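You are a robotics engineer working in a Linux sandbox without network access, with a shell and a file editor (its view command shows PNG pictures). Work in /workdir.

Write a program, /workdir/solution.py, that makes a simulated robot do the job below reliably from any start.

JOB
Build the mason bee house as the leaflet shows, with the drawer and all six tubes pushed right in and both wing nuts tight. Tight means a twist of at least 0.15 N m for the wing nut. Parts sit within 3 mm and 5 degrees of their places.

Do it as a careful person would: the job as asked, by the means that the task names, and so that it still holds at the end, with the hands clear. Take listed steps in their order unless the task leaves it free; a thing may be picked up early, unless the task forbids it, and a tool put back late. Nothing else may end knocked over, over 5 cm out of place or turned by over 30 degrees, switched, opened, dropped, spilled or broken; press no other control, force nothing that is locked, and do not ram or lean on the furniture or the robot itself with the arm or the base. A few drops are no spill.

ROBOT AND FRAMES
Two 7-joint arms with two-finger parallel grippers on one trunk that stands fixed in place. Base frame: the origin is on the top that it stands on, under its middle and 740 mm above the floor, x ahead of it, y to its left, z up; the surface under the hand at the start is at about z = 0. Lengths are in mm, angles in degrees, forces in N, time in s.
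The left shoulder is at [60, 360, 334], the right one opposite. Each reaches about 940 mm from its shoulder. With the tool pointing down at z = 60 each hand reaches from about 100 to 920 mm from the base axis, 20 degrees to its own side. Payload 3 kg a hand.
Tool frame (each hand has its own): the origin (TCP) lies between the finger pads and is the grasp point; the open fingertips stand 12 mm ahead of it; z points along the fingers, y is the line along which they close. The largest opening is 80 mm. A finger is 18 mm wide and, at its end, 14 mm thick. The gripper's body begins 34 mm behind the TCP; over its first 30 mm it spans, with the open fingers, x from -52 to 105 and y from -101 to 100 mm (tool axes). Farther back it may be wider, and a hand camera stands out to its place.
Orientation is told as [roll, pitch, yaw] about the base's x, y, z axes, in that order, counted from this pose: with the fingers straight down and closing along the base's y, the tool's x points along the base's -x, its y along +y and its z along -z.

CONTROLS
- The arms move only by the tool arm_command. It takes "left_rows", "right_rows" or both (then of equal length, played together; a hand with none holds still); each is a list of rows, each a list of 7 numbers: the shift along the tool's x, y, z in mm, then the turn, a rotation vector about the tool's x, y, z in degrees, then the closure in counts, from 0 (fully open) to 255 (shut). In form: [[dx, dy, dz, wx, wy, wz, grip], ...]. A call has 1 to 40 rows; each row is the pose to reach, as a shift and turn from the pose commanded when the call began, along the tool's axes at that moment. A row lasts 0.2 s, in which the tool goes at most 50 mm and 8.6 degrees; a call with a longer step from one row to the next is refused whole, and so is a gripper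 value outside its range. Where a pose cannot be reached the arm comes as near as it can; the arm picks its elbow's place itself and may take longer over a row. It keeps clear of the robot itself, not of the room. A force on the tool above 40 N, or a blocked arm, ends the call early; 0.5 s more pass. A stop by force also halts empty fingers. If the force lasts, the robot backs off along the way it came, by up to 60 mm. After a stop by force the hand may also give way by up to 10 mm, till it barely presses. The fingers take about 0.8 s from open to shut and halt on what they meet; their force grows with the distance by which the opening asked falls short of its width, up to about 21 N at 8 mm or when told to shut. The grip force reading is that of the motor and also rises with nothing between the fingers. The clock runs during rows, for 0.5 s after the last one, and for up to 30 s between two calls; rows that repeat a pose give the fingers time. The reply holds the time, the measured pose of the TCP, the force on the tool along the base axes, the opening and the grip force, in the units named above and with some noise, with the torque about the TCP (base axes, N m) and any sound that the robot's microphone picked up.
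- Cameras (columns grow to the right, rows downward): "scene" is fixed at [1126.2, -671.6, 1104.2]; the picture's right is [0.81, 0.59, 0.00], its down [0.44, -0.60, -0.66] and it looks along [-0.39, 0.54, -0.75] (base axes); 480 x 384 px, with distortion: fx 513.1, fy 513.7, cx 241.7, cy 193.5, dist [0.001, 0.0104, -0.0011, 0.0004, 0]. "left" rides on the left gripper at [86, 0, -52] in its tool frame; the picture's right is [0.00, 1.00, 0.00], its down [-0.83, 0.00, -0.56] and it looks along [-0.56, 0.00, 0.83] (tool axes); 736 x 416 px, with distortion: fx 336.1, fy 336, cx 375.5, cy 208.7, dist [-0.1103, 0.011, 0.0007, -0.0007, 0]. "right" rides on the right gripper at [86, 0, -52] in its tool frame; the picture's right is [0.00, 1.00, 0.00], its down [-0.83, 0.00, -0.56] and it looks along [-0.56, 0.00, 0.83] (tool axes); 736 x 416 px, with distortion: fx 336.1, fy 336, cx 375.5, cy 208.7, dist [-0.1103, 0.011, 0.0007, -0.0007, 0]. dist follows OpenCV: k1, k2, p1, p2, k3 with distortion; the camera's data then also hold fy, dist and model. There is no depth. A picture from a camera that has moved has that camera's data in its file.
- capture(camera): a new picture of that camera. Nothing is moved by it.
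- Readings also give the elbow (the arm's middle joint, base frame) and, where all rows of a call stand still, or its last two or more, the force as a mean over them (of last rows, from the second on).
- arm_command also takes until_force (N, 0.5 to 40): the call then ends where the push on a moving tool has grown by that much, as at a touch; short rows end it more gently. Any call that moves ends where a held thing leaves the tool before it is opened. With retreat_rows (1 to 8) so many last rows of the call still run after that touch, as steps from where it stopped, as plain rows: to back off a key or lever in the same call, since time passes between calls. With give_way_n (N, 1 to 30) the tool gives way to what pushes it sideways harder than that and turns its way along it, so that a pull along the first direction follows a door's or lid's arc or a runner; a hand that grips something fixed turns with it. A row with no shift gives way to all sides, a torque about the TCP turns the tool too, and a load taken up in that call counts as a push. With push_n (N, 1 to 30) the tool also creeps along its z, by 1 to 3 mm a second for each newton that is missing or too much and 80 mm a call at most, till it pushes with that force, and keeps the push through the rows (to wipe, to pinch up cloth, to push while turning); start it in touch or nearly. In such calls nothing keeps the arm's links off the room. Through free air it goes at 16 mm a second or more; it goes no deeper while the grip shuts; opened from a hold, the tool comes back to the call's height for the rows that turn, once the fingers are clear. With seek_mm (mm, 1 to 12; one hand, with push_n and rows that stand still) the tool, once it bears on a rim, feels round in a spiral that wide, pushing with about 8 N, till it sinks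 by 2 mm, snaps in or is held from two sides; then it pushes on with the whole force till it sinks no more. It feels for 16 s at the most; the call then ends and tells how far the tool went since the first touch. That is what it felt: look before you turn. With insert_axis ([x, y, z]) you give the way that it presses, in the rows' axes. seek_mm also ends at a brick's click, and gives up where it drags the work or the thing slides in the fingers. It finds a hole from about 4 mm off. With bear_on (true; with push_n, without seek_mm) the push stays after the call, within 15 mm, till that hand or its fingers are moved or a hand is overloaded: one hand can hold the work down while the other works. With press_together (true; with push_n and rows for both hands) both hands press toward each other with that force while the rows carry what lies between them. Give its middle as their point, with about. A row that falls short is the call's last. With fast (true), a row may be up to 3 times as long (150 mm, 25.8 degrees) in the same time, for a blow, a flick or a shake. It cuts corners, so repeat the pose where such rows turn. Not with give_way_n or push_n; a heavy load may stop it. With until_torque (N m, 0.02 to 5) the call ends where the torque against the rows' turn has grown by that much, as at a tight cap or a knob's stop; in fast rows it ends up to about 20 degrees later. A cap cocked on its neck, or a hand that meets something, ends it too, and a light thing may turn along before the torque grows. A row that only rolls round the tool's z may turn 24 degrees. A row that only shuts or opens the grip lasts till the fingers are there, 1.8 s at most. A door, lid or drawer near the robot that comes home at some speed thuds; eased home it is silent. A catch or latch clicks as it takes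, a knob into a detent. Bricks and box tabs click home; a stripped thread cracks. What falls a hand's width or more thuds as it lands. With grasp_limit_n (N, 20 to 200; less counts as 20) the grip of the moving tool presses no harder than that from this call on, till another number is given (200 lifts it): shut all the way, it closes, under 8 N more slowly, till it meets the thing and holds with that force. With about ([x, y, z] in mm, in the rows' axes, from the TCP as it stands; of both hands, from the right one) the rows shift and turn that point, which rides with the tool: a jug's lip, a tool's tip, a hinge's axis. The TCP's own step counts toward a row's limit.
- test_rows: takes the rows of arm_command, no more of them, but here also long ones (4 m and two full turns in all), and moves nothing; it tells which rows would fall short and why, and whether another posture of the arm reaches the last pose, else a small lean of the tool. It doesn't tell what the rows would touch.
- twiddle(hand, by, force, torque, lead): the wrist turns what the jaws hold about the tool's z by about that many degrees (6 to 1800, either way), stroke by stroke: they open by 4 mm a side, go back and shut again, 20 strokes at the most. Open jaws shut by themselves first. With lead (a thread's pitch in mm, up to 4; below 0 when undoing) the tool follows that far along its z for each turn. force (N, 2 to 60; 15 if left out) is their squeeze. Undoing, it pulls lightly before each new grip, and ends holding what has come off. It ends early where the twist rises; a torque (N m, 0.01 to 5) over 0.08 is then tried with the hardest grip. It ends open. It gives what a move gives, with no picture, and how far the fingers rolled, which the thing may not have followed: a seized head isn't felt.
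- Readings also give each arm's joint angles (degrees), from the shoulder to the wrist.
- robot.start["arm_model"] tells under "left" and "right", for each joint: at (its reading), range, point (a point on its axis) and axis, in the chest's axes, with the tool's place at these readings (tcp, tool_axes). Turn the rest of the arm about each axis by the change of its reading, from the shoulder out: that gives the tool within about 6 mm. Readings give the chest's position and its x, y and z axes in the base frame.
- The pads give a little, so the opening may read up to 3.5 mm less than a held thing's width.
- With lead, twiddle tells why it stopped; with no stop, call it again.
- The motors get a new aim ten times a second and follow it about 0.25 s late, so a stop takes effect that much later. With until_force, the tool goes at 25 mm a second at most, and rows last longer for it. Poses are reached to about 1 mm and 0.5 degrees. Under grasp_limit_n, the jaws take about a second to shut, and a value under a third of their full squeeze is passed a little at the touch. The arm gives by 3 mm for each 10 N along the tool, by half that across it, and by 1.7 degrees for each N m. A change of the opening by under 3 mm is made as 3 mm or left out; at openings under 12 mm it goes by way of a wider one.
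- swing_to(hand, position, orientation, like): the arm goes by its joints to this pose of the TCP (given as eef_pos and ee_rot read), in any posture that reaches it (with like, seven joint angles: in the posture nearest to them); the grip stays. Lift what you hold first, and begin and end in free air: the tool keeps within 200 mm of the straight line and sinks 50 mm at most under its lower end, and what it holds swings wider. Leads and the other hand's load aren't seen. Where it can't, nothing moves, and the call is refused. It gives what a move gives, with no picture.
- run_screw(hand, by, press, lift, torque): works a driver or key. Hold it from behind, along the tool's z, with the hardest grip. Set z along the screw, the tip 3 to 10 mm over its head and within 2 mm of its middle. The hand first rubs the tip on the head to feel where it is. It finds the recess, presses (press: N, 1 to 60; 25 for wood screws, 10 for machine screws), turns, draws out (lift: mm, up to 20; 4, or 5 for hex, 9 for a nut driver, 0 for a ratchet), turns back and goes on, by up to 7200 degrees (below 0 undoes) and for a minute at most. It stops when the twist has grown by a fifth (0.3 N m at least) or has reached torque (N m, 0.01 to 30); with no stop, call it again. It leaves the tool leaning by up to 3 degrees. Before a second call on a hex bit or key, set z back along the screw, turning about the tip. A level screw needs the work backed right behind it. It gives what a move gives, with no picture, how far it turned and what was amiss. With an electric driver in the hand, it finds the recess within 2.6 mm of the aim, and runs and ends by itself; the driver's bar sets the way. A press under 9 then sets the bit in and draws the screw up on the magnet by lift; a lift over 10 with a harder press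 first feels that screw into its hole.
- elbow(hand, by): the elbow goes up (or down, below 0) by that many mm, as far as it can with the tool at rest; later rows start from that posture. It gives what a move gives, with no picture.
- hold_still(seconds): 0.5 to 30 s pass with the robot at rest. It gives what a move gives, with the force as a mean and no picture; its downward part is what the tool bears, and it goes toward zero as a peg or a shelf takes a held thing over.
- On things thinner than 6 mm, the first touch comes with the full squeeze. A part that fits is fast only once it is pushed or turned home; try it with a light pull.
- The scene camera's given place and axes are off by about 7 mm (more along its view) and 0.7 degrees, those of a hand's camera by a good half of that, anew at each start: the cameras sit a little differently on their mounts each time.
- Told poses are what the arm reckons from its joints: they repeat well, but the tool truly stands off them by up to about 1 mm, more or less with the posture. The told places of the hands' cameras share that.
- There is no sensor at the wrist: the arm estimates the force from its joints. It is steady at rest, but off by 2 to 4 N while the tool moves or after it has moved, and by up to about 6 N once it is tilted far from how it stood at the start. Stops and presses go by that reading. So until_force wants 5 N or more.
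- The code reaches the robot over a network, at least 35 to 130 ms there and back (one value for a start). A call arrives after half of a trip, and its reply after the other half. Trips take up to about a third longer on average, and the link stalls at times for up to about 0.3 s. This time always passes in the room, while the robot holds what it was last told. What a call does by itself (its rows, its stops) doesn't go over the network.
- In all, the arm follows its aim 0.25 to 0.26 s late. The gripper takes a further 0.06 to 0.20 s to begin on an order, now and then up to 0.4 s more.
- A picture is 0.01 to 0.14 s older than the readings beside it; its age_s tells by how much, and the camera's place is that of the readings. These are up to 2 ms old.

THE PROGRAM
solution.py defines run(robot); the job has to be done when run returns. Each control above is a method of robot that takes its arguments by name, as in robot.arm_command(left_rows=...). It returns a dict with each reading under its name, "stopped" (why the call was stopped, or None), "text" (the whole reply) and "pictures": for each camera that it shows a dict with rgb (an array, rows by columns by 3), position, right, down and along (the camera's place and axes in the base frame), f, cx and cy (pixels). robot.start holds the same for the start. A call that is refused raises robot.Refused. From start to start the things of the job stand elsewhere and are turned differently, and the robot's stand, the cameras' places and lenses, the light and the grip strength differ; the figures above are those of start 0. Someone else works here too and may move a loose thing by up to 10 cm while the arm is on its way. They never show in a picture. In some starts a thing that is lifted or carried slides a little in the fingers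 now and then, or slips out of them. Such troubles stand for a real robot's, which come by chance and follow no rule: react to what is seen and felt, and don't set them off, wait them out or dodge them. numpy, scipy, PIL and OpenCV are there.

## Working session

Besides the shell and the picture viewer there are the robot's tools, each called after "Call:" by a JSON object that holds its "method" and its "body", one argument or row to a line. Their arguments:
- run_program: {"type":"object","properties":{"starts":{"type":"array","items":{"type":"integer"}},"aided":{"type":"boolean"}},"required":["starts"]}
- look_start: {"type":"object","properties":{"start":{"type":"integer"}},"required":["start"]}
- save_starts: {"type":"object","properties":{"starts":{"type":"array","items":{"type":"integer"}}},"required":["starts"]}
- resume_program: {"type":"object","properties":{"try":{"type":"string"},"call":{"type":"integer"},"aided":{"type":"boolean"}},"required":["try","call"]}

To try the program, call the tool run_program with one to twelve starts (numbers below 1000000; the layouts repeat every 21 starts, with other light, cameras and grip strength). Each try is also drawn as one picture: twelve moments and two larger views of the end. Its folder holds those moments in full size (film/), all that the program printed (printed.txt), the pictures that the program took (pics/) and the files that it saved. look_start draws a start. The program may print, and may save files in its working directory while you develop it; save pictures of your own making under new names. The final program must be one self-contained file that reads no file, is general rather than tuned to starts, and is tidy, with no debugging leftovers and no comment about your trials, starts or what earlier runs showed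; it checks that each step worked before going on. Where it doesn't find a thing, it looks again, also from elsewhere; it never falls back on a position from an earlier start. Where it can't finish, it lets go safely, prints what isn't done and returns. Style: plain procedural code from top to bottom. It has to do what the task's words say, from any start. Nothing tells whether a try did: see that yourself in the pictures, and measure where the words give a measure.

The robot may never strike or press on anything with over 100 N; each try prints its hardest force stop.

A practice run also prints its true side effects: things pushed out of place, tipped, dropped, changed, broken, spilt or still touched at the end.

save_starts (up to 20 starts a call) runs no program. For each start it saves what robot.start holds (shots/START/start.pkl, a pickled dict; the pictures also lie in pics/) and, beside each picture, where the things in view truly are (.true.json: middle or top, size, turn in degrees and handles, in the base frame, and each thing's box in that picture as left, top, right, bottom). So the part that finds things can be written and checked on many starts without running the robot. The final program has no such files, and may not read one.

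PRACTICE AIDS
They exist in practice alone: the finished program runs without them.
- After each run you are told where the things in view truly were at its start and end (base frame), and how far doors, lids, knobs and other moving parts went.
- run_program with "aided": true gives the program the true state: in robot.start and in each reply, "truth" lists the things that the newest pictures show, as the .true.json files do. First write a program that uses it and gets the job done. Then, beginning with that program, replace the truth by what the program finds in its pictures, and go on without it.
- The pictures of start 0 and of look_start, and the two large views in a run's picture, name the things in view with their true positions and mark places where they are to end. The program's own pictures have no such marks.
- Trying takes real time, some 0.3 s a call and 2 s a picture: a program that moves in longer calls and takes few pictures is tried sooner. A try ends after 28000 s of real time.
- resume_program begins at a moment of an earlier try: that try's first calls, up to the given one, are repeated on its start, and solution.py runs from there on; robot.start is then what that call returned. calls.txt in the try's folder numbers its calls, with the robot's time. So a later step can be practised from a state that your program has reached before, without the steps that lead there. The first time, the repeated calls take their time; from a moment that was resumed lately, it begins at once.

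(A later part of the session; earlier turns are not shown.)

```bash
cd /workdir && cat src/e_plan.py
```

```text
# ---------------------------------------------------------------- planning

BLOCK_HOME = shift(0, 19.5, 47.7)
HOMES = {"drawer": shift(0, -52.5, 11.7), "block": BLOCK_HOME, "guard": shift(0, -71.7, 47.7), "roof": shift(0, -6, 136)}
TUBE_HOMES = [shift(x, -15, z - 0.7) for x, _, z in HOLES]      # in the block's frame, the lower row first


def grasps(width, opening, points, turns):
    """Grasps: the tool's pose in the thing's frame, the width between the pads and the opening to come with."""
    return [(shift(*point) @ aimed(*angles), width, opening) for angles in turns for point in points]


ACROSS, ALONG = ((0, 0), (180, 0)), ((90, 0), (-90, 0))
GRASPS = {
    "shell": grasps(12, 34, [(x, 76.5, 118) for x in (0, 15, -15)], ACROSS)
    + grasps(12, 26, [(x, 76.5, 128) for x in (25, -25)], ACROSS),
    "drawer": grasps(7, 17, [(19, -26.5, 24)], ACROSS[:1]) + grasps(7, 17, [(-19, -26.5, 24)], ACROSS[1:]),
    "block": grasps(17.8, 38, [(0, 0, 80)], ALONG) + grasps(17.8, 38, [(0, 15, 80), (0, -15, 80)], ALONG)
    + grasps(17.8, 38, [(0, 0, 83)], [(heading, lean) for lean in (-20, -42) for heading in (90, -90)]),
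    "guard": grasps(6, 26, [(0, 0, 84), (20, 0, 84), (-20, 0, 84)], ACROSS),
    "roof": grasps(20, 40, [(0, 0, 24), (0, 20, 24), (0, -20, 24)], ALONG),
    "tube": grasps(13, 19, [(0, -59.5, 3)], [(90, 33), (90, 26), (90, 40)]),
}
MOVING_GRASPS = {
    "drawer": grasps(7, 17, [(19, -26.5, 24), (-19, -26.5, 24)], ACROSS)
    + grasps(5.1, 15, [(-57.2, 10, 24), (57.2, 10, 24)], ALONG) + grasps(5.2, 15, [(0, 45.8, 24)], ACROSS),
    "block": GRASPS["block"] + grasps(17.8, 38, [(0, 0, 83)], [(heading, lean) for lean in (20, 42) for heading in (90, -90)]),
    "tube": grasps(13, 19, [(0, y, 7) for y in (0, 15, -15)], ALONG),
}

# kind -> where it begins to enter the house and where it is let go, as shifts from its home
WAYS = {"drawer": ((0, -78.5, 1.8), (0, -29, 0.6)), "block": ((0, 0, 87.5), (0, 0, 0)),
        "guard": ((0, 0, 87.5), (0, 0, 0)), "roof": ((0, 0, 20), (0, 0, -1)), "tube": ((0, -95, 0.9), (0, -37, 0.7))}
# kind -> the point that is pushed on, and the leans of the tool that can do it
PUSHES = {"drawer": ((0, -48.5, 13), (35, 25, 45)), "tube": ((0, -60, 0), (58, 65))}
FINGER_EDGE = shift(9, 0, 12)
# kind -> how far from home a part's farthest corner may seem to be
SLACK = {"drawer": 1.5, "tube": 1.3, "block": 2.5, "guard": 2.8, "roof": 5.5}


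def put(name, pose):
    """Notes where a thing is. The shell and the parts that are built in go together."""
    if name in FITTED:
        name, pose = "shell", pose @ inverse(FITTED[name])
    PLACE[name] = pose
    if name == "shell":
        PLACE.update({part: pose @ local for part, local in FITTED.items()})


def without(name, test, *arguments, **options):
    """What a test gives if a thing is out of the way."""
    stood = PLACE.pop(name)
    result = test(*arguments, **options)
    PLACE[name] = stood
    return result


def hands_for(name):
    """The hands, the one whose shoulder is nearer to the thing first."""
    return sorted(HANDS, key=lambda hand: np.linalg.norm(ROBOT[hand]["points"][0] - middle_of(name)))


def floor_of(name):
    """The height of what a nut rests on."""
    lowest = apply(PLACE[name], (0, 0, 8.5))[2] - 7.5
    return min((0, 8, apply(PLACE["roof"], (0, 0, 10))[2]), key=lambda level: abs(level - lowest))


def pinch(name, point, heading, lean, above=0):
    """The tool's pose in a nut's frame that has a point between the pads and the fingertips just clear of the floor."""
    pose = aimed(heading, lean)
    height = floor_of(name) + above + 1.4 + np.abs(pose[2, :3]) @ FINGER_EDGE[:3, 3]
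    pose[:3, 3] = point + pose[:3, 2] * (height - point[2]) / pose[2, 2]
    return inverse(PLACE[name]) @ pose


def hub_grasps(name):
    hub = apply(PLACE[name], (0, 0, 4.6))
    return [(pinch(name, hub, yaw_of(PLACE[name]) + side, 0, 0.8), 12.6, 30) for side in (0, 180)]


def wing_grasps(name):
    """Grasps of a nut by the tips of its wings. That of a lying nut has the camera above when the nut is stood up."""
    pose = PLACE[name]
    turns = [(yaw_of(pose) + side, 0) for side in (90, -90)]
    if lean_of(pose) > 45:
        turns = [(np.degrees(np.arctan2(pose[1, 2], pose[0, 2])), lean) for lean in (0, -10)]
    return [(pinch(name, apply(pose, (0, 0, 13)), *angles), 33, 42) for angles in turns]


def nut_grasps(name):
    """The grasps with which a nut can be stood up."""
    return wing_grasps(name) + (hub_grasps(name) if lean_of(PLACE[name]) < 45 else [])


def moving_grasps(name):
    """Grasps that do for moving a thing aside. A nut is taken any way round, or above a board's edge by its ends."""
    if name not in NUTS:
        return MOVING_GRASPS.get(kind_of(name), GRASPS[kind_of(name)])
    middle, yaw = apply(PLACE[name], (0, 0, 7.5)), yaw_of(PLACE[name])
    turns = sorted(range(0, 360, 15), key=lambda angle: abs(wrap(2 * angle)))
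    return [(pinch(name, apply(flat(*middle, yaw + angle), (aside, 0, 0)), yaw + angle, lean, above), 12, 42)
            for above, lean, aside in ((0, 0, 0), (0, -22, 0), (8, 0, 0), (0, 0, 5), (0, 0, -5), (8, -22, 0))
            for angle in turns[:6 if above else None]]


def takings(name, options, hands=None):
    """The hands and grasps by which a thing can be taken, each with the pose that the thing is then said to have."""
    for hand in hands or hands_for(name):
        poses = [PLACE[name]]
        if name in TUBES:
            way = poses[0][:3, 1] * np.sign(poses[0][:3, 1] @ (ROBOT[hand]["points"][0] - poses[0][:3, 3]))
            level = flat(*poses[0][:3, 3], np.degrees(np.arctan2(-way[0], way[1]))) @ turn(np.degrees(way[2]), 0, 0)
            poses = [level, level @ turn(0, 0, 180)] if options is GRASPS["tube"] else poses
        for pose in poses:
            for grasp in options:
                if passable(hand, [raised(pose @ grasp[0], 55), pose @ grasp[0]], grasp[2], (name,)):
                    yield hand, grasp, pose


def way_in(name):
    """The direction in which a part goes in, in its own frame."""
    return np.array([0, 1, 0] if kind_of(name) in PUSHES else [0, 0, -1])


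def on_way(name, home, depth):
    """The part's pose when it has entered the house by so much."""
    return PLACE["shell"] @ home @ shift(*WAYS[kind_of(name)][0] + depth * way_in(name))


def way_of(name, home):
    """The part's poses clear of the house and where it is let go."""
    return on_way(name, home, -40 if name in TUBES else -16), PLACE["shell"] @ home @ shift(*WAYS[kind_of(name)][1])


def plan_part(name, home, spare=5, hands=None):
    """A taking with which the part can also be built in, or None."""
    way = way_of(name, home)
    if load_room(name, way[0], ("shell", *FITTED, *BOARDS)) < 5 + spare / 2:
        return None
    for hand, grasp, pose in takings(name, GRASPS[kind_of(name)], hands):
        if without(name, passable, hand, [at @ grasp[0] for at in way], grasp[2], ("shell",), spare):
            return hand, grasp, pose
    return None


def best_plan(name, home):
    """As plan_part, by the nearer hand if it has some room to spare."""
    plans = (plan_part(name, home, spare, [hand]) for spares in ((9, 5), (2,)) for hand in hands_for(name) for spare in spares)
    return next(filter(None, plans), None)


def plan_push(name, home, hands=HANDS, spare=5):
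    """A hand, and its pose when its shut fingers have pushed the part home, or None."""
    point, leans = PUSHES[kind_of(name)]
    end = PLACE["shell"] @ home @ shift(*point) @ shift(-0.12 * home[0, 3], 0, 0)
    back = shift(*end[:3, 1] * (WAYS[kind_of(name)][1][1] - 15))
    for hand in hands:
        for lean in leans:
            pose = end @ aimed(90, lean) @ inverse(FINGER_EDGE)
            if without(name, passable, hand, [back @ pose, pose], 0, spare=spare):
                return hand, pose
    return None


def plan_backing(hand, home, postures, spare=4):
    """The pose in which a hand's shut fingers stand behind the shell, in line with the push on a part, or None."""
    for height in home[2, 3] + np.array([10, 30]):
        for lean in (55, 42, 68):
            for aside in (0, 25, -25, 50, -50):
                edge = shift(home[0, 3], 83.5 + 13.5 * abs(np.sin(np.radians(aside))), np.clip(height, 45, 122))
                pose = PLACE["shell"] @ edge @ aimed(aside - 90, lean) @ inverse(FINGER_EDGE)
                if all(passable(hand, [pose @ shift(0, 0, -25), pose], 0, ("shell", *FITTED), spare, other_joints=joints)
                       for joints in postures):
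                    return pose
    return None


def drawer_goes_in(spare):
    return goes_in("drawer", HOMES["drawer"], spare)


def supposing(homes, drift, test, *arguments):
    """What a test gives once some more parts are built in and the house has been pushed back by so much."""
    places, fitted = dict(PLACE), dict(FITTED)
    FITTED.update({**homes, **fitted})
    put("shell", PLACE["shell"] @ shift(0, drift, 0))
    result = test(*arguments)
    for table, before in ((PLACE, places), (FITTED, fitted)):
        table.clear()
        table.update(before)
    return result


def goes_in(name, home, spare):
    """Whether a part is built in or can be. A tube may be tight, so the other hand has to get behind the house."""
    if name in FITTED:
        return True
    plan = plan_part(name, home, spare)
    if plan is None or kind_of(name) not in PUSHES:
        return plan is not None
    push = plan_push(name, home, (plan[0], other(plan[0])), spare)
    return bool(push) and (name == "drawer" or plan_backing(other(push[0]), home, [solve(*push)], spare / 2) is not None)


def nuts_in_reach(spare):
    """Whether each nut can be taken, in a few ways if there is to be much to spare."""
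    return all(len(list(islice(takings(name, moving_grasps(name)), spare // 3))) == spare // 3
               for name in NUTS if name in PLACE)


def studs_in_reach(spare):
    return all(any(plan_turning(stud, hand, spare) for hand in HANDS) for stud in STUDS)


def rest_goes_in(spare):
    """Whether all the parts after the drawer can be built in where the shell stands, which gives way to the pushes."""
    end = PLACE["shell"] @ BLOCK_HOME @ shift(0, -75, 18) @ aimed(90, 58)
    if solve(hands_for(TUBES[5])[0], end, spare=spare) is None:
        return False
    done, far = {"drawer": HOMES["drawer"]}, 20 + spare
    for name, home, drift in [("block", BLOCK_HOME, 0), (TUBES[0], BLOCK_HOME @ TUBE_HOMES[0], 0),
                              (TUBES[5], BLOCK_HOME @ TUBE_HOMES[2], far), ("guard", HOMES["guard"], far),
                              ("roof", HOMES["roof"], far)]:
        if not supposing(done, drift, goes_in, name, home, spare):
            return False
        if name == "guard" and not supposing(done, 8, nuts_in_reach, spare):
            return False
        done[name] = home
    return supposing(done, 15, studs_in_reach, spare // 2)


def off_site(name):
    """Whether a thing is out of the space between the boards, where the house is built."""
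    frame = inverse(PLACE["tube board"])
    x, y, _ = apply(frame, middle_of(name))
    return x * np.sign(apply(frame, middle_of("roof board"))[0]) < 100 or abs(y) > 180


def free_places(name):
    """Poses on and between the boards where a thing has room, the roomier and nearer ones first.

    Once the drawer is in, the shell had best face the tubes, with room behind it.
    """
    if name in TUBES:
        empty = [slot for slot in SLOTS if distances(slot[None, :3, 3], (name,))[0] > 10]
        return sorted((slot @ turn(0, 0, yaw) for slot in empty for yaw in (0, 180)), key=lambda at: sum(apart(PLACE[name], at)))
    stance = np.eye(4)
    if name in NUTS:
        stance = shift(*-PLACE[name][:2, 3], -floor_of(name)) @ PLACE[name]
    frame = PLACE["tube board"]
    corners = np.vstack([apply(inverse(frame) @ PLACE[board], shape_of(board)["points"]) for board in BOARDS])
    body = apply(stance, shape_of(name)["skin"])
    low, high = body.min(0), body.max(0)
    foot = patch(*[np.linspace(a, b, int((b - a) / 12) + 2) for a, b in zip(low[:2], high[:2])], 7)
    edge = max(20, 0.9 * (high - low)[:2].min() / 2)
    skip = (name, *FITTED) if name == "shell" else (name,)
    found = []
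    for spot in apply(frame, patch(*[np.arange(a + edge, b - edge, 17) for a, b in
                                     zip(corners.min(0)[:2], corners.max(0)[:2])], 0)):
        ground = ground_at(spot)
        if distances(np.array([[*spot[:2], ground + 7]]), skip + BOARDS * bool(ground))[0] < edge:
            continue
        for yaw in range(0, 360, 15 if name == "shell" else 30):
            pose = flat(*spot[:2], ground, yaw_of(frame) + yaw)
            room = distances(apply(pose, foot), skip + BOARDS * bool(ground)).min()
            if room > 9 and (ground_at(apply(pose, foot * 1.05)) == ground).all():
                moved, turned = apart(PLACE[name], pose @ stance)
                if name == "shell" and FITTED:
                    x, y, _ = apply(inverse(pose), frame[:3, 3])
                    turned = 4 * abs(np.degrees(np.arctan2(x, -y)))
                    moved, room = moved / 2, distances(apply(pose @ shift(0, 22, 0), foot), skip).min()
                found.append((moved + 0.3 * turned - 4 * min(room, 30), pose @ stance))
    return [pose for _, pose in sorted(found, key=lambda entry: entry[0])]


def plan_move(name, goal, options):
    """One of some takings, and a height at which a thing can be moved to a pose with it, or None."""
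    way = [between(PLACE[name], goal, share) for share in np.linspace(0, 1, 31)]
    for lift in (7, 16, 30, 45, 105):
        if min(load_room(name, raised(pose, lift), FITTED if name == "shell" else ()) for pose in way) > 5:
            for hand, grasp, _ in options:
                tools = [raised(pose, lift) @ grasp[0] for pose in way[::3]] + [goal @ grasp[0]]
                if without(name, passable, hand, tools, grasp[2]):
                    return hand, grasp, lift
            return None
    return None


def plan_place(name, need):
    """A pose of a thing at which a need is met, with the move that takes it there, or None."""
    start = PLACE[name]
    options = list(islice(takings(name, moving_grasps(name)), 12))
    places = free_places(name) if options else []
    for spare, goals in ((14, places[:80]), (8, places[:700]), (3, places[:200])):
        for goal in goals:
            put(name, goal)
            fine = need(spare)
            put(name, start)
            move = fine and plan_move(name, goal, options)
            if move:
                return goal, *move
    return None


STUDS = shift(-68, 0, 10), shift(68, 0, 10)                             # in the roof's frame
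LEDGES = [shift(x, y, 10) for x in (-62, 62) for y in (-67, 67)]        # where a nut can be stood on the roof


def plan_standing(name, spare=5):
    """A taking with which a nut can be stood on the roof, and its pose there, or None."""
    for hand, grasp, _ in takings(name, nut_grasps(name)):
        goals = [PLACE["roof"] @ ledge @ turn(0, 0, yaw) for ledge in LEDGES for yaw in range(0, 360, 15)]
        goals = [goal for goal in goals if without(name, hand_room, goal @ grasp[0], grasp[2]) > 3.5]
        for need in (20, spare):
            for goal in goals:
                if without(name, passable, hand, [raised(goal, 45) @ grasp[0], goal @ grasp[0]], grasp[2], spare=need):
                    return hand, grasp, goal
    return None


def steadyings(hand, stud, postures, spare):
    """The poses in which a hand's shut fingers rest on the roof, across from a stud and clear of the other arm."""
    for lean in (55, 42, 68, 30):
        for y in (-72, 72):
            spot = PLACE["roof"] @ shift(-stud[0, 3], y, 10)
            for aside in (0, 30, -30, 60, -60):
                pose = spot @ aimed(np.degrees(np.arctan2(-y, stud[0, 3])) + aside, lean) @ shift(9, 0, -12)
                if all(passable(hand, [raised(pose, 25), pose], 0, ("roof", "shell"), spare, other_joints=joints)
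                       for joints in postures):
                    yield pose


def plan_turning(stud, hand, spare=5):
    """The pose from which a hand can turn a nut by half a turn while the other steadies the house, and its postures."""
    for heading in range(0, 360, 20):
        start = PLACE["roof"] @ stud @ shift(0, 0, 17) @ aimed(heading, 0)
        sweep = [start @ turn(0, 0, angle) for angle in range(0, 181, 45)]
        if passable(hand, [raised(start, 45)] + sweep, 42, NUTS, spare + 5):
            postures = follow(hand, start, sweep[2], solve(hand, start))
            postures = postures and postures + (follow(hand, sweep[2], sweep[4], postures[-1]) or [])
            if postures and next(steadyings(other(hand), stud, postures[::6], spare), None) is not None:
                return start, postures[::6]
    return None
```

```bash
cd /workdir && cat src/f_look.py src/g_hand.py
```

```text
# ---------------------------------------------------------------- looking round

AREA = (430, 0), (370, 560)
OVERVIEW = (470, 230, 180), (480, 200, 90), (480, 170, -90)
SECOND_OVERVIEW = (380, 330, 180), (420, 60, 135), (560, 260, 135)
# how a load may have slid: along the tool's x and z, and turned about its y
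SLIDES = (0, 0, 0), (0, 6, 0), (0, 0, 10), (0, 0, -10), (6, 0, 0), (-6, 0, 0), (0, 0, 22), (0, 0, -22)


def overviews(spots):
    """Views of the whole table. Each free hand takes its camera to the spots on its own side."""
    views = []
    for hand, side in zip(HANDS, (1, -1)):
        if not busy(hand):
            open_to(hand, 80)
            for x, y, heading in spots:
                pose = aimed(heading * side, 24)
                pose[:3, 3] = (x, y * side, 440) - pose[:3, :3] @ CAMERA[:3, 3]
                if travel(hand, pose):
                    views.append(look(hand))
            park(hand)
    return views


def in_sight(spot, tool):
    """Whether no tall thing stands between a hand's camera and the ground round a spot."""
    points = np.array([spot + (x, y, 0) for x in (-15, 15) for y in (-15, 15)])
    eye = (tool @ CAMERA)[:3, 3]
    return not any(hidden(apply(inverse(PLACE[n]), points), apply(inverse(PLACE[n]), eye), shape_of(n)["solid"], 0).any()
                   for n in ("shell", "roof", "block", "leaflet") if n in PLACE)


def views_round(spot, distance=380, count=3):
    """Views of a spot from several sides, taken by a free hand."""
    views = []
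    for hand in sorted(HANDS, key=lambda h: np.linalg.norm(ROBOT[h]["points"][0] - spot)):
        if busy(hand) or len(views) > 1:
            continue
        open_to(hand, 80)
        for farther, lean in ((0, 0), (40, -15), (110, -25)):
            for heading in (180, 60, -60, 120, -120, 0):
                pose = view_pose(aimed(heading, lean), spot, distance + farther)
                if (len(views) < count and all(apart(pose, view["tool"])[1] > 50 for view in views)
                        and in_sight(spot, pose) and passable(hand, [pose], 80, room=15) and travel(hand, pose)):
                    views.append(look(hand))
    return views


def search(name, views, centre, reach):
    """Finds a thing in the views at hand, else from nearer by, else in new views of the whole table."""
    if views:
        if find(views, name, centre, reach):
            return True
        centre = candidates(views, name, centre, reach, 1)[0][0][:2, 3]
    if find(views_round(np.r_[centre, 30]), name, centre, (170, 170)):
        return True
    return find(overviews(OVERVIEW + SECOND_OVERVIEW), name, *AREA)


def nut_near(name, spot, reach=14):
    """Looks from nearby whether a nut stands or lies near a spot."""
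    views = views_round(spot + (0, 0, 8), 190, 2)
    return bool(views) and nut_at(views, name, spot, reach, (0, 4, 8) if spot[2] > 20 and reach < 50 else (0,))


def nut_among(name, views, centre, reach):
    """Looks for a nut at the most striking spots in some views."""
    return bool(views) and any(nut_near(name, spot) for spot in nut_spots(views, centre, reach, 3))


def find_again(name):
    """Looks for a thing where it last was, then farther and farther away."""
    if name not in NUTS:
        return search(name, [], middle_of(name)[:2], None)
    if name in PLACE:
        spot = np.r_[middle_of(name)[:2], floor_of(name)]
        del PLACE[name]
        if (nut_near(name, spot, 25) or spot[2] > 20 and nut_near(name, apply(PLACE["roof"], (0, 0, 10)), 100)
                or nut_among(name, views_round(spot * (1, 1, 0)), spot[:2], (170, 170))):
            return True
    return nut_among(name, overviews(OVERVIEW + SECOND_OVERVIEW), *AREA)


def survey():
    """Finds everything on the table, and how the cameras sit on their mounts."""
    views = overviews(OVERVIEW)
    for hand in HANDS:
        WHITE[hand] = table_tint([view for view in views if view["hand"] == hand])
    for name in ("shell", "roof", "block", "drawer"):
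        PLACE[name] = candidates(views, name, *AREA, 1)[0][0]
    PLACE.update(adjust(views, PLACE, (5, 5, 2, 2, 2, 3), (12, 12, 8, 5, 3, 2, 2), HANDS))
    PLACE.update(adjust(views, PLACE, (5, 5, 2, 2, 2, 3), (8, 8, 5, 3, 2, 2), HANDS, pads=True))
    if not all(search(name, views, *AREA) for name in ("leaflet", "shell", "roof", "guard", "block", "drawer", *TUBES)):
        return False
    tubes = np.mean([middle_of(name) for name in TUBES], 0)
    if not (search("tube board", views, tubes[:2], (110, 110))
            and search("roof board", views, middle_of("guard")[:2], (190, 190))):
        return False
    if apply(inverse(PLACE["tube board"]), tubes)[1] > 0:
        PLACE["tube board"] = PLACE["tube board"] @ turn(0, 0, 180)
    PLACE["rack"], PLACE["stand"] = PLACE["tube board"], PLACE["guard"]
    SLOTS.extend(sorted((PLACE[name] for name in TUBES), key=lambda at: -apart(at, PLACE["shell"])[0]))
    PLACE.update(zip(TUBES, SLOTS))
    for name in NUTS:
        nut_among(name, views, *AREA)
    return True


def front_view(hand, distance=230):
    """A view down on the house's front, by this hand if it can get there, or None."""
    target = apply(PLACE["shell"], (0, -70, 70))
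    for turns in (((90, 58), (90, 45)), ((-90, 15), (0, 25), (180, 25))):
        for viewer in (hand, other(hand)):
            for heading, lean in turns:
                pose = view_pose(PLACE["shell"] @ aimed(heading, lean), target, distance)
                if not busy(viewer) and passable(viewer, [pose], gap_of(viewer), room=12) and travel(viewer, pose):
                    return look(viewer)
    return None


def still_there(view, name):
    """Tells whether a thing shows about where it is thought to be, and notes its exact pose."""
    if name in NUTS:
        return nut_at([view], name, np.r_[middle_of(name)[:2], floor_of(name)], 7)
    before, tilt = (levelled(name), 0.03) if name == "shell" else (PLACE[name], 0.3)

    def rated(start, reaches):
        pose = adjust([view], {name: start}, (10, 10, 0.3, tilt, tilt, 10), reaches)[name]
        score = alignment(view, *shown_edges(view, name, pose), np.zeros((1, 3)), 0.7)[0]
        return score - 0.006 * apart(before, pose)[0], pose

    score, pose = rated(before, (12, 8, 5, 3, 2, 2))
    if score < 0.62 or apart(before, pose)[0] > 3:
        fits = [rated(start, (5, 3, 2, 2)) for start in sweep(view, name, before)]
        score, pose = max([(score, pose), *fits], key=lambda entry: entry[0])
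    if score < 0.27 or agreement([view], name, pose) < 0.45:
        return False
    put(name, pose)
    return True


def check_house(hand):
    """Notes where the house stands now, looking for it if need be. Gives a view of its front, or None."""
    top = "roof" if "roof" in FITTED else "shell"
    for _ in range(2):
        view = front_view(hand)
        if view and still_there(view, top):
            return view
        if not find_again(top):
            break
    return None


def still_held(view, freedom=(3, 3, 3, 3, 3, 3)):
    """Tells whether the hand's load shows in its fingers, and notes how it sits there.

    A tube's far end is out of sight, so the tube is taken to be pitched as before unless it has clearly drooped.
    """
    name, grasp = HELD[view["hand"]]
    fits = []
    for x, z, tilt in SLIDES[:1] if name in NUTS else SLIDES:
        start = view["tool"] @ shift(x, 0, z) @ turn(0, tilt, 0) @ grasp
        fits.append(fit([view], name, start, freedom, (5, 3, 2, 2) if name in NUTS else (12, 8, 5, 3, 2, 2)))
        if fits[-1][1] > 0.75:
            break
    pose, score = max(fits, key=lambda entry: entry[1])
    if name in TUBES and abs(apply(inverse(view["tool"] @ grasp) @ pose, (0, 60, 0))[2]) < 3.2:
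        pose = fit([view], name, view["tool"] @ grasp, (3, 3, 0.01, 0.01, 3, 3), (5, 3, 2, 2))[0]
    if score > 0.45:
        HELD[view["hand"]] = name, inverse(view["tool"]) @ pose
    return score > 0.45


def by_mouth(view, name, home):
    """The pose of a tube that sticks in the block, found by its mouth, which is greyer than its wall. Or None."""
    outs = np.arange(-4, 45, 0.25)[:, None, None] * (0, -1, 0)
    greys = []
    for radii in ((1, 2, 3, 4), (6.5, 7.5)):
        pixels = project(view, apply(home, np.vstack([ring_edges((0, -60, 0), 1, r)[0] for r in radii]) + outs))
        greys.append(sample(view["tint"], pixels).mean(1) @ (-1, 1))
    score = greys[0] - greys[1]
    for twin in set(TUBES) & set(FITTED) - {name}:
        score[np.linalg.norm(pixels.mean(1) - project(view, apply(PLACE[twin], (0, -60, 0))), axis=1) < 7] = 0
    return home @ shift(*outs[score.argmax(), 0]) if score.max() > 0.2 else None


def by_edges(view, name, home):
    """The pose of a part on its way into the house, or None."""
    way = way_in(name)
    freedom = (*(0.6 + 2.4 * np.abs(way)), 0.3, 0.3, 0.3) if way[1] else (1.5, 1.5, 3, 2, 2, 1)
    starts = [home @ shift(*-out * way) for out in range(0, 46 if way[1] else 23, 3)]
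    pose, score = max((fit([view], name, start, freedom, (4, 2, 2)) for start in starts), key=lambda entry: entry[1])
    return pose if score >= 0.5 else None


def short_of_home(view, name, home):
    """How far a part in the house is from its home along its way in, or None if it doesn't show there."""
    home = PLACE["shell"] @ home
    pose = (by_mouth if name in TUBES else by_edges)(view, name, home)
    if pose is None:
        return None
    PLACE[name] = pose
    corners = shape_of(name)["skin"]
    return ((corners - apply(inverse(home) @ pose, corners)) @ way_in(name)).max()


# ---------------------------------------------------------------- handling

def take(hand, name, grasp):
    """Takes hold of a thing, after a last look from just above it."""
    local, width, opening = grasp
    open_to(hand, opening)
    if not travel(hand, raised(PLACE[name] @ local, 55)) or not still_there(look(hand), name):
        return False
    goal = PLACE[name] @ local
    if not passable(hand, [raised(goal, 28), goal], opening, (name,), 1, 0.5):
        return False
    settle(hand, raised(goal, 28))
    low = name in NUTS and lean_of(PLACE[name]) > 45
    glide(hand, raised(goal, 2 * low), 4, until_force=12)
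    if arrived(hand, raised(goal, 2 * low), 2.5):
        if low:
            glide(hand, raised(goal, -7), 1, until_force=7)
        open_to(hand, 0)
        if width - 5 < gap_of(hand) < opening - 4:
            TAKEN[hand] = tool_of(hand), opening
            HELD[hand] = name, inverse(tool_of(hand)) @ PLACE.pop(name)
            return True
        open_to(hand, opening)
    glide(hand, raised(goal, 55))
    return False


def carried(hand, pose):
    """The tool's pose that gives its load this pose."""
    return pose @ inverse(HELD[hand][1])


def let_go(hand, opening):
    """Opens the fingers and lifts them clear."""
    name, grasp = HELD.pop(hand)
    put(name, tool_of(hand) @ grasp)
    open_to(hand, opening)
    tool = tool_of(hand)
    glide(hand, shift(*-25 * PLACE[name][:3, 1]) @ tool if name in TUBES else raised(tool, 45), 15)


def move(name, goal, hand, grasp, lift):
    """Lifts a thing a little and sets it down at another pose."""
    if not take(hand, name, grasp):
        return False
    inside = {part: PLACE.pop(part) for part in FITTED if name == "shell"}
    glide(hand, raised(tool_of(hand), lift + 3), 8)
    start, end = tool_of(hand) @ HELD[hand][1], raised(goal, lift + 3)
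    length, angle = apart(start, end)
    fine = play(hand, [carried(hand, between(start, end, share)) for share in eased(int(max(length / 15, angle / 5)) + 2)])
    glide(hand, raised(tool_of(hand), -lift - 3), 4, until_force=15)
    PLACE.update(inside)
    let_go(hand, grasp[2])
    if fine:
        put(name, goal)
    return still_there(look(hand), name) and fine


def arrange(name, need):
    """Moves a thing, if it has to be moved for a need to be met."""
    for spare in (6, 4, 3):
        if need(spare):
            return True
        plan = plan_place(name, need)
        if plan is None or all(np.less(apart(PLACE[name], plan[0]), (4, 3))):
            break
        if not move(name, *plan) and not find_again(name):
            return False
    return bool(need(3))


def aim(hand, slack):
    """Takes a look at the load and the shell. Tells whether both show, and the load has slid by less than the slack."""
    name, before = HELD[hand]
    view = look(hand)
    if not still_held(view) or name != "roof" and not still_there(view, "shell"):
        return False
    if name in TUBES:
        put("shell", levelled("shell"))
    points = shape_of(name)["skin"]
    return np.linalg.norm(apply(before, points) - apply(HELD[hand][1], points), axis=1).max() < slack


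def line_up(hand, name, home):
    """Takes the load to the start of its way in, after a look from above that. Tells whether it can go on."""
    if not (travel(hand, carried(hand, raised(way_of(name, home)[0], 22))) and holds(hand) and aim(hand, np.inf)):
        return False
    tools = [carried(hand, pose) for pose in way_of(name, home)]
    return passable(hand, tools, TAKEN[hand][1], ("shell",), 1, 1) and glide(hand, tools[0], 8)


def depth_of(hand, home):
    """How far the hand's load has entered the house."""
    name, grasp = HELD[hand]
    return (inverse(on_way(name, home, 0)) @ tool_of(hand) @ grasp)[:3, 3] @ way_in(name)


def enter(hand, name, home, nudge):
    """Takes the load along its way into the house. Tells whether it got to where it is let go."""
    if not (settle(hand, carried(hand, on_way(name, home, -5) @ nudge)) and aim(hand, 7)
            and settle(hand, carried(hand, on_way(name, home, -4) @ nudge))
            and glide(hand, carried(hand, on_way(name, home, 8) @ nudge), 1.6, until_force=7)
            and aim(hand, 7) and depth_of(hand, home) > 5):
        return False
    end = carried(hand, way_of(name, home)[1] @ between(np.eye(4), nudge, 0.5))
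    glide(hand, end, 5, until_force=12)
    return apart(tool_of(hand), end)[0] < 16


def bring(hand, name, home):
    """Brings the load into the house, trying a little aside where it doesn't enter."""
    way = way_in(name)
    for x, y in ((0, 0), (0, 0), (0, 1), (0, -1), (1, 0), (-1, 0)):
        if not line_up(hand, name, home):
            break
        if enter(hand, name, home, shift(*(np.cross((1, 0, 0), way) * y + (x, 0, 0)) * (1.4 if way[1] else 0.8))):
            return True
        back = max(depth_of(hand, home), -10) + (40 if name in TUBES else 16)
        glide(hand, shift(*-back * on_way(name, home, 0)[:3, :3] @ way) @ tool_of(hand), 6)
        if not holds(hand):
            break
    return False


def holds(hand):
    """Whether the hand still has its load. If not, it is noted as lying below, and the hand goes up."""
    if hand in HELD and gap_of(hand) < 1.5:
        name, grasp = HELD.pop(hand)
        pose = tool_of(hand) @ grasp
        roofed = "roof" in FITTED and (np.abs(apply(inverse(PLACE["roof"]), pose[:3, 3])[:2]) < 95).all()
        put(name, flat(*pose[:2, 3], PLACE["roof"][2, 3] + 10 if roofed else ground_at(pose[:3, 3]), yaw_of(pose)))
        glide(hand, raised(tool_of(hand), 80), 15)
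    return hand in HELD


def put_back(hand):
    """Sets a load that the hand still has down where it was taken."""
    if holds(hand):
        tool, opening = TAKEN[hand]
        if not travel(hand, raised(tool, 45)) and park(hand):
            travel(hand, raised(tool, 45))
        if holds(hand):
            glide(hand, raised(tool_of(hand), tool[2, 3] - tool_of(hand)[2, 3]), 3, until_force=8)
            let_go(hand, opening)


def build_in(name, home):
    """Takes a part and brings it into the house. Gives the hand that did it, or None."""
    for _ in range(7):
        if not any(arrange(thing, lambda spare: plan_part(name, home, max(spare - 4, 2))) for thing in (name, "shell")):
            if not (arrange("shell", lambda spare: any(takings(name, moving_grasps(name)))) and find_again(name)):
                return None
            continue
        hand, grasp, PLACE[name] = best_plan(name, home)
        if name == "roof" and not check_house(hand):
            return None
        if take(hand, name, grasp):
            glide(hand, raised(tool_of(hand), 30), 8)
            for again in (True, False):
                if holds(hand) and still_held(look(hand)) and bring(hand, name, home):
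                    let_go(hand, grasp[2])
                    if kind_of(name) not in PUSHES or still_there(look(hand), name):
                        return hand
                if not (again and holds(hand) and park(hand) and check_house(other(hand))):
                    break
            put_back(hand)
        if hand in HELD:
            return None
        if fell_in(hand, name, home):
            return hand
        if not find_again(name):
            return None
    return None


def fell_in(hand, name, home):
    """Whether a part that was lost next to its place in the house is there."""
    if np.linalg.norm(middle_of(name)[:2] - apply(PLACE["shell"] @ home, shape_of(name)["middle"])[:2]) > 60:
        return False
    stood = PLACE.pop(name)
    view = check_house(hand)
    if view and short_of_home(view, name, home) is not None:
        return True
    PLACE[name] = stood
    return False


def back_up(hand, home, postures):
    """Sets a hand's shut fingers behind the shell, if there is room for that."""
    pose = plan_backing(hand, home, postures)
    if pose is not None:
        open_to(hand, 0)
        if travel(hand, pose @ shift(0, 0, -25), alone=False):
            HOLDING.add(hand)
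            glide(hand, pose, 5, until_force=8)


def release(hand):
    if hand in HOLDING:
        glide(hand, tool_of(hand) @ shift(0, 0, -35), 8)
        HOLDING.remove(hand)


def push_in(hand, name, home, force):
    """Pushes a part in with shut fingers; for a firm push the other hand backs the house. Gives how far short it stays."""
    plan = plan_push(name, home, (hand, other(hand))) or plan_push(name, home, spare=2)
    if plan is None:
        return None
    hand, goal = plan
    way = (PLACE["shell"] @ home)[:3, 1]
    out = max((PLACE["shell"] @ home)[:3, 3] @ way - PLACE[name][:3, 3] @ way, 0)
    open_to(hand, 0)
    if not travel(hand, shift(*-way * (out + 10)) @ goal):
        return None
    if force > 15:
        back_up(other(hand), home, [joints_of(hand), solve(hand, goal, spare=2)])
    glide(hand, shift(*way * (1.5 + 0.75 * force * busy(other(hand)))) @ goal, 2, until_force=force)
    view = look(hand)
    PLACE[name] = PLACE["shell"] @ home
    seen = still_there(view, "shell")
    short = PUSHES[kind_of(name)][0][1] - apply(inverse(PLACE["shell"] @ home) @ view["tool"], FINGER_EDGE[:3, 3])[1]
    PLACE[name] = PLACE["shell"] @ home @ shift(0, -max(short, 0), 0)
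    glide(hand, shift(*-way * 30) @ tool_of(hand), 8)
    release(other(hand))
    return short if seen and (force <= 15 or check_house(hand)) else None


def press_down(hand, name, force):
    """Presses on the top of a part with shut fingers."""
    top = PLACE[name] @ shift(0, 0, shape_of(name)["high"][2] + 12)
    for heading in range(0, 360, 45):
        pose = top @ aimed(heading, 0)
        if passable(hand, [raised(pose, 30), raised(pose, 2)], 0, (name,)):
            open_to(hand, 0)
            if travel(hand, raised(pose, 15)):
                glide(hand, raised(pose, -25), 2, until_force=force)
                glide(hand, raised(tool_of(hand), 40))
            return


def seat(hand, name, home):
    """Brings a part in the house home and checks that, by where the push on it ends or by sight."""
    for force in (12, 24, 30, 30):
        if kind_of(name) in PUSHES:
            short = push_in(hand, name, home, force)
        else:
            if force > 15:
                press_down(hand, name, force)
            view = look(hand) if name == "roof" else check_house(hand)
            short = view and short_of_home(view, name, home)
        if short is None:
            check_house(hand)
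        elif short < SLACK[kind_of(name)]:
            seen = inverse(PLACE["shell"]) @ PLACE[name]
            FITTED[name] = flat(*seen[:2, 3], home[2, 3], yaw_of(seen)) if name == "block" else home
            put("shell", PLACE["shell"])
            return True
    return False


def install(name, home):
    hand = build_in(name, home)
    return bool(hand) and seat(hand, name, home)
```

```bash
cd /workdir && cat src/h_nuts.py src/z_run.py
```

```text
# ---------------------------------------------------------------- the wing nuts

def clear_site(name):
    """Moves a nut that lies where the house is built to a spot where it can be taken."""
    if name in PLACE and not off_site(name):
        arrange(name, lambda spare: off_site(name) and any(takings(name, nut_grasps(name))))


def clear_for(name):
    """Moves a nut to where it can be taken and stood up once the roof is on."""
    return ((name in PLACE or find_again(name))
            and arrange(name, lambda spare: supposing({"roof": HOMES["roof"]}, 0, plan_standing, name, spare)))


def stand_up(name):
    """Stands a nut on the roof."""
    plan = plan_standing(name)
    if plan is None or not take(plan[0], name, plan[1]):
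        return
    hand, grasp, goal = plan
    ledge = inverse(PLACE["roof"]) @ goal
    glide(hand, raised(tool_of(hand), 45), 8)
    if holds(hand) and travel(hand, carried(hand, raised(goal, 30))) and holds(hand):
        if still_there(look(hand), "roof"):
            goal = carried(hand, PLACE["roof"] @ ledge)
            settle(hand, raised(goal, 5))
            glide(hand, raised(goal, -0.5), 1.5, until_force=6)
            let_go(hand, grasp[2])
    put_back(hand)


def steady(hand, stud, postures):
    """Presses down on the roof with shut fingers and keeps pressing, clear of the other arm's postures."""
    open_to(hand, 0)
    for pose in (pose for spare in (7, 2) for pose in steadyings(hand, stud, postures, spare)):
        if travel(hand, raised(pose, 25), alone=False):
            HOLDING.add(hand)
            glide(hand, raised(pose, 5), 10)
            glide(hand, raised(pose, -4), 1.5, until_force=6)
            order("arm_command", **{hand + "_rows": [[0, 0, 0, 0, 0, 0, GRIP[hand]]] * 8},
                  push_n=15, insert_axis=(-tool_of(hand)[2, :3]).tolist(), bear_on=True)
            return


def roll(hand, angle, step=12, **options):
    """Turns the tool about its own axis."""
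    rows = [[0, 0, 0, 0, 0, float(angle * share), GRIP[hand]] for share in eased(int(abs(angle) / step) + 2)]
    return order("arm_command", **{hand + "_rows": rows}, **options)


def rolled(hand, start):
    """How far the tool has turned about its own axis from a pose: -90 to 270 degrees."""
    return wrap(yaw_of(inverse(start) @ tool_of(hand)) - 90) + 90


def over(hand, start, stud, height):
    """The tool's pose, turned like the start, that has the held nut's base at a height above a stud's foot."""
    pose = start.copy()
    pose[:3, 3] = apply(stud, (0, 0, height)) - start[:3, :3] @ HELD[hand][1][:3, 3]
    return pose


def aim_nut(hand, stud):
    """Takes a look at the nut in the hand and at the roof. Gives the stud's pose, or None."""
    view = look(hand)
    if not still_held(view, (0.3, 2, 3, 0.1, 0.1, 3)) or not still_there(view, "roof"):
        return None
    return fit([view], "stud", PLACE["roof"] @ stud, (1, 1, 0.05, 0.1, 0.1, 1), (5, 3, 2, 2))[0]


def set_on(hand, stud, start, postures):
    """Sets the nut in the hand on a stud and gives it the first half turn, while the other hand steadies the house."""
    if not travel(hand, over(hand, start, PLACE["roof"] @ stud, 35)) or aim_nut(hand, stud) is None:
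        return False
    steady(other(hand), stud, postures)
    settle(hand, over(hand, start, PLACE["roof"] @ stud, 19))
    seen = aim_nut(hand, stud)
    if seen is None:
        return False
    settle(hand, over(hand, start, seen, 13))
    glide(hand, over(hand, start, seen, 5), 1, until_force=5)
    if (tool_of(hand) @ HELD[hand][1])[2, 3] - seen[2, 3] > 8:
        order("arm_command", **{hand + "_rows": [[0, 0, 0, 0, 0, 0, GRIP[hand]]] * 2}, push_n=6, seek_mm=4)
    roll(hand, 180, push_n=5)
    name, grasp = HELD.pop(hand)
    put(name, tool_of(hand) @ grasp)
    open_to(hand, 42)
    return True


def seen_on(hand, name, stud, start, height):
    """Looks at a stud from two sides with open fingers. Tells whether the nut is on it, below this height."""
    views = []
    for angle in (180, 0):
        roll(hand, angle - rolled(hand, start), 20)
        views.append(look(hand))
    foot = apply(PLACE["roof"], stud[:3, 3])
    return (nut_at(views, name, foot, 3, range(-2, 10)) and lean_of(PLACE[name]) < 5
            and PLACE[name][2, 3] - foot[2] < height)


def twist_of(hand):
    """The torque against a turn to the right about the tool's axis."""
    return -tool_of(hand)[:3, 2] @ ROBOT["now"][hand + "_wrist_torque"]


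def strain_of(twists):
    """By how much the latest twists together have been clearly above the usual one."""
    return np.cumsum(np.array(twists[::-1]) - np.median(twists) - 0.2).max()


def stroke(hand, start, twists):
    """Turns a nut on by half a turn. Tells whether it came tight: the twist stays high, or its wings pry the fingers."""
    open_to(hand, 0)
    loose, careful = gap_of(hand), 1
    for _ in range(35):
        left = 180 - rolled(hand, start)
        if left < 3:
            break
        if careful or strain_of(twists) > 0:
            roll(hand, min(6, left))
            careful = max(careful - 1, 0)
        elif not roll(hand, left, until_torque=0.3):
            careful = 5
        twists.append(twist_of(hand))
        if strain_of(twists) > 0.6 or gap_of(hand) > loose + 1.2:
            return True
    return False


def turn_down(hand, name, stud, start):
    """Turns a nut that sits on a stud down till it is tight. Turns of the open fingers first show what no twist reads as."""
    if not seen_on(hand, name, stud, start, 9):
        return False
    twists = []
    for _ in range(7):
        roll(hand, 6)
        twists.append(twist_of(hand))
    start, top = start.copy(), apply(PLACE["roof"], stud[:3, 3])[2]
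    for count in range(20):
        start[:3, 3] = *PLACE[name][:2, 3], top + max(15, 19 - count / 2)
        roll(hand, -rolled(hand, start), 20)
        glide(hand, start)
        tight = stroke(hand, start, twists)
        open_to(hand, 42)
        if tight:
            return seen_on(hand, name, stud, start, 2)
    return False


def plan_screwing(name, stud):
    """A hand and a grasp for an upright nut, where the turning starts and the arm's postures in it, or None."""
    for spare in (7, 2) if lean_of(PLACE[name]) < 45 else ():
        for hand, grasp, _ in takings(name, hub_grasps(name)):
            plan = without(name, plan_turning, stud, hand, spare)
            if plan:
                return hand, grasp, *plan
    return None


def on_stud(name, stud):
    """Whether a nut sits upright on a stud, below its tip."""
    x, y, z = apply(inverse(PLACE["roof"] @ stud), PLACE[name][:3, 3])
    return np.hypot(x, y) < 4 and z < 8 and lean_of(PLACE[name]) < 5


def turn_on(name, stud):
    """Turns a nut that already sits on a stud down, with either hand. Tells whether it came tight."""
    for hand in hands_for(name):
        plan = plan_turning(stud, hand, 2)
        if plan:
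            open_to(hand, 42)
            if travel(hand, raised(plan[0], 25)):
                steady(other(hand), stud, plan[1])
                return let_off(hand, turn_down(hand, name, stud, plan[0]))
    return False


def let_off(hand, outcome):
    """Takes both hands off the roof, and passes the outcome of their work on."""
    glide(hand, raised(tool_of(hand), 40), 10)
    release(other(hand))
    put_back(hand)
    return outcome


def put_on(name, stud):
    """Takes an upright nut to a stud and turns it down, or stands a lying one up. Tells whether the nut came tight."""
    plan = plan_screwing(name, stud)
    if plan is None:
        if clear_for(name):
            stand_up(name)
        return False
    hand, grasp, start, postures = plan
    if not take(hand, name, grasp):
        return False
    glide(hand, raised(tool_of(hand), 45), 8)
    return let_off(hand, gap_of(hand) < 15 and set_on(hand, stud, start, postures) and turn_down(hand, name, stud, start))


def screw_on(name, stud):
    """Screws a nut on a stud and tightens it."""
    for _ in range(8):
        if not find_again(name):
            return False
        if turn_on(name, stud) if on_stud(name, stud) else put_on(name, stud):
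            FITTED[name] = FITTED["roof"] @ stud @ turn(0, 0, yaw_of(PLACE[name]) - yaw_of(PLACE["roof"]))
            check_house(HANDS[0])
            return True
    return False


# ---------------------------------------------------------------- the job

def start_up(robot):
    for table in (ROBOT, WHITE, PLACE, HELD, TAKEN, FITTED, SLOTS, HOLDING, BLOCKED):
        table.clear()
    ROBOT.update(robot=robot, now=robot.start)
    for hand in HANDS:
        ROBOT[hand] = read_arm(robot.start, hand)
        ROBOT[hand]["parked"] = solve(hand, PARKED[hand])
        GRIP[hand], MOUNT[hand] = 0, np.eye(4)


def bring_near(name):
    """Moves a part that can't be taken by a grasp that does for building it in."""
    arrange(name, lambda spare: any(takings(name, GRASPS[name])))


def fit_drawer():
    for nut in NUTS:
        clear_site(nut)
    bring_near("drawer")
    arrange("shell", drawer_goes_in)
    return install("drawer", HOMES["drawer"])


def all_home():
    """Sees that the drawer and the tubes are still home, and pushes back what has crept out."""
    view = check_house(hands_for("drawer")[0])
    shorts = {name: view and short_of_home(view, name, FITTED[name]) for name in ("drawer", *TUBES)}
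    for name, short in shorts.items():
        if short is None or short > 1.5:
            home = FITTED.pop(name)
            PLACE[name] = PLACE["shell"] @ home @ shift(0, -(short or 20), 0)
            if not seat(hands_for(name)[0], name, home):
                return False
    put("shell", PLACE["shell"])
    return True


def step(name):
    """Does the leaflet's step for a part."""
    BLOCKED.clear()
    if name == "drawer":
        return fit_drawer()
    if name == "block":
        bring_near("block")
        arrange("shell", rest_goes_in)
    if name in TUBES:
        return install(name, FITTED["block"] @ TUBE_HOMES[TUBES.index(name)])
    if name == "guard" and not all_home():
        return False
    if name in NUTS:
        return screw_on(name, STUDS[NUTS.index(name)])
    if name == "roof":
        for nut in NUTS:
            clear_for(nut)
    return install(name, HOMES[name])


def run(robot):
    start_up(robot)
    if survey():
        for name in PARTS:
            if not step(name):
                break
    for hand in HANDS:
        release(hand)
        put_back(hand)
    for hand in HANDS:
        park(hand)
    missing = [name for name in PARTS if name not in FITTED]
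    print("Not done: " + ", ".join(missing) if missing else "The bee house is built.")
```

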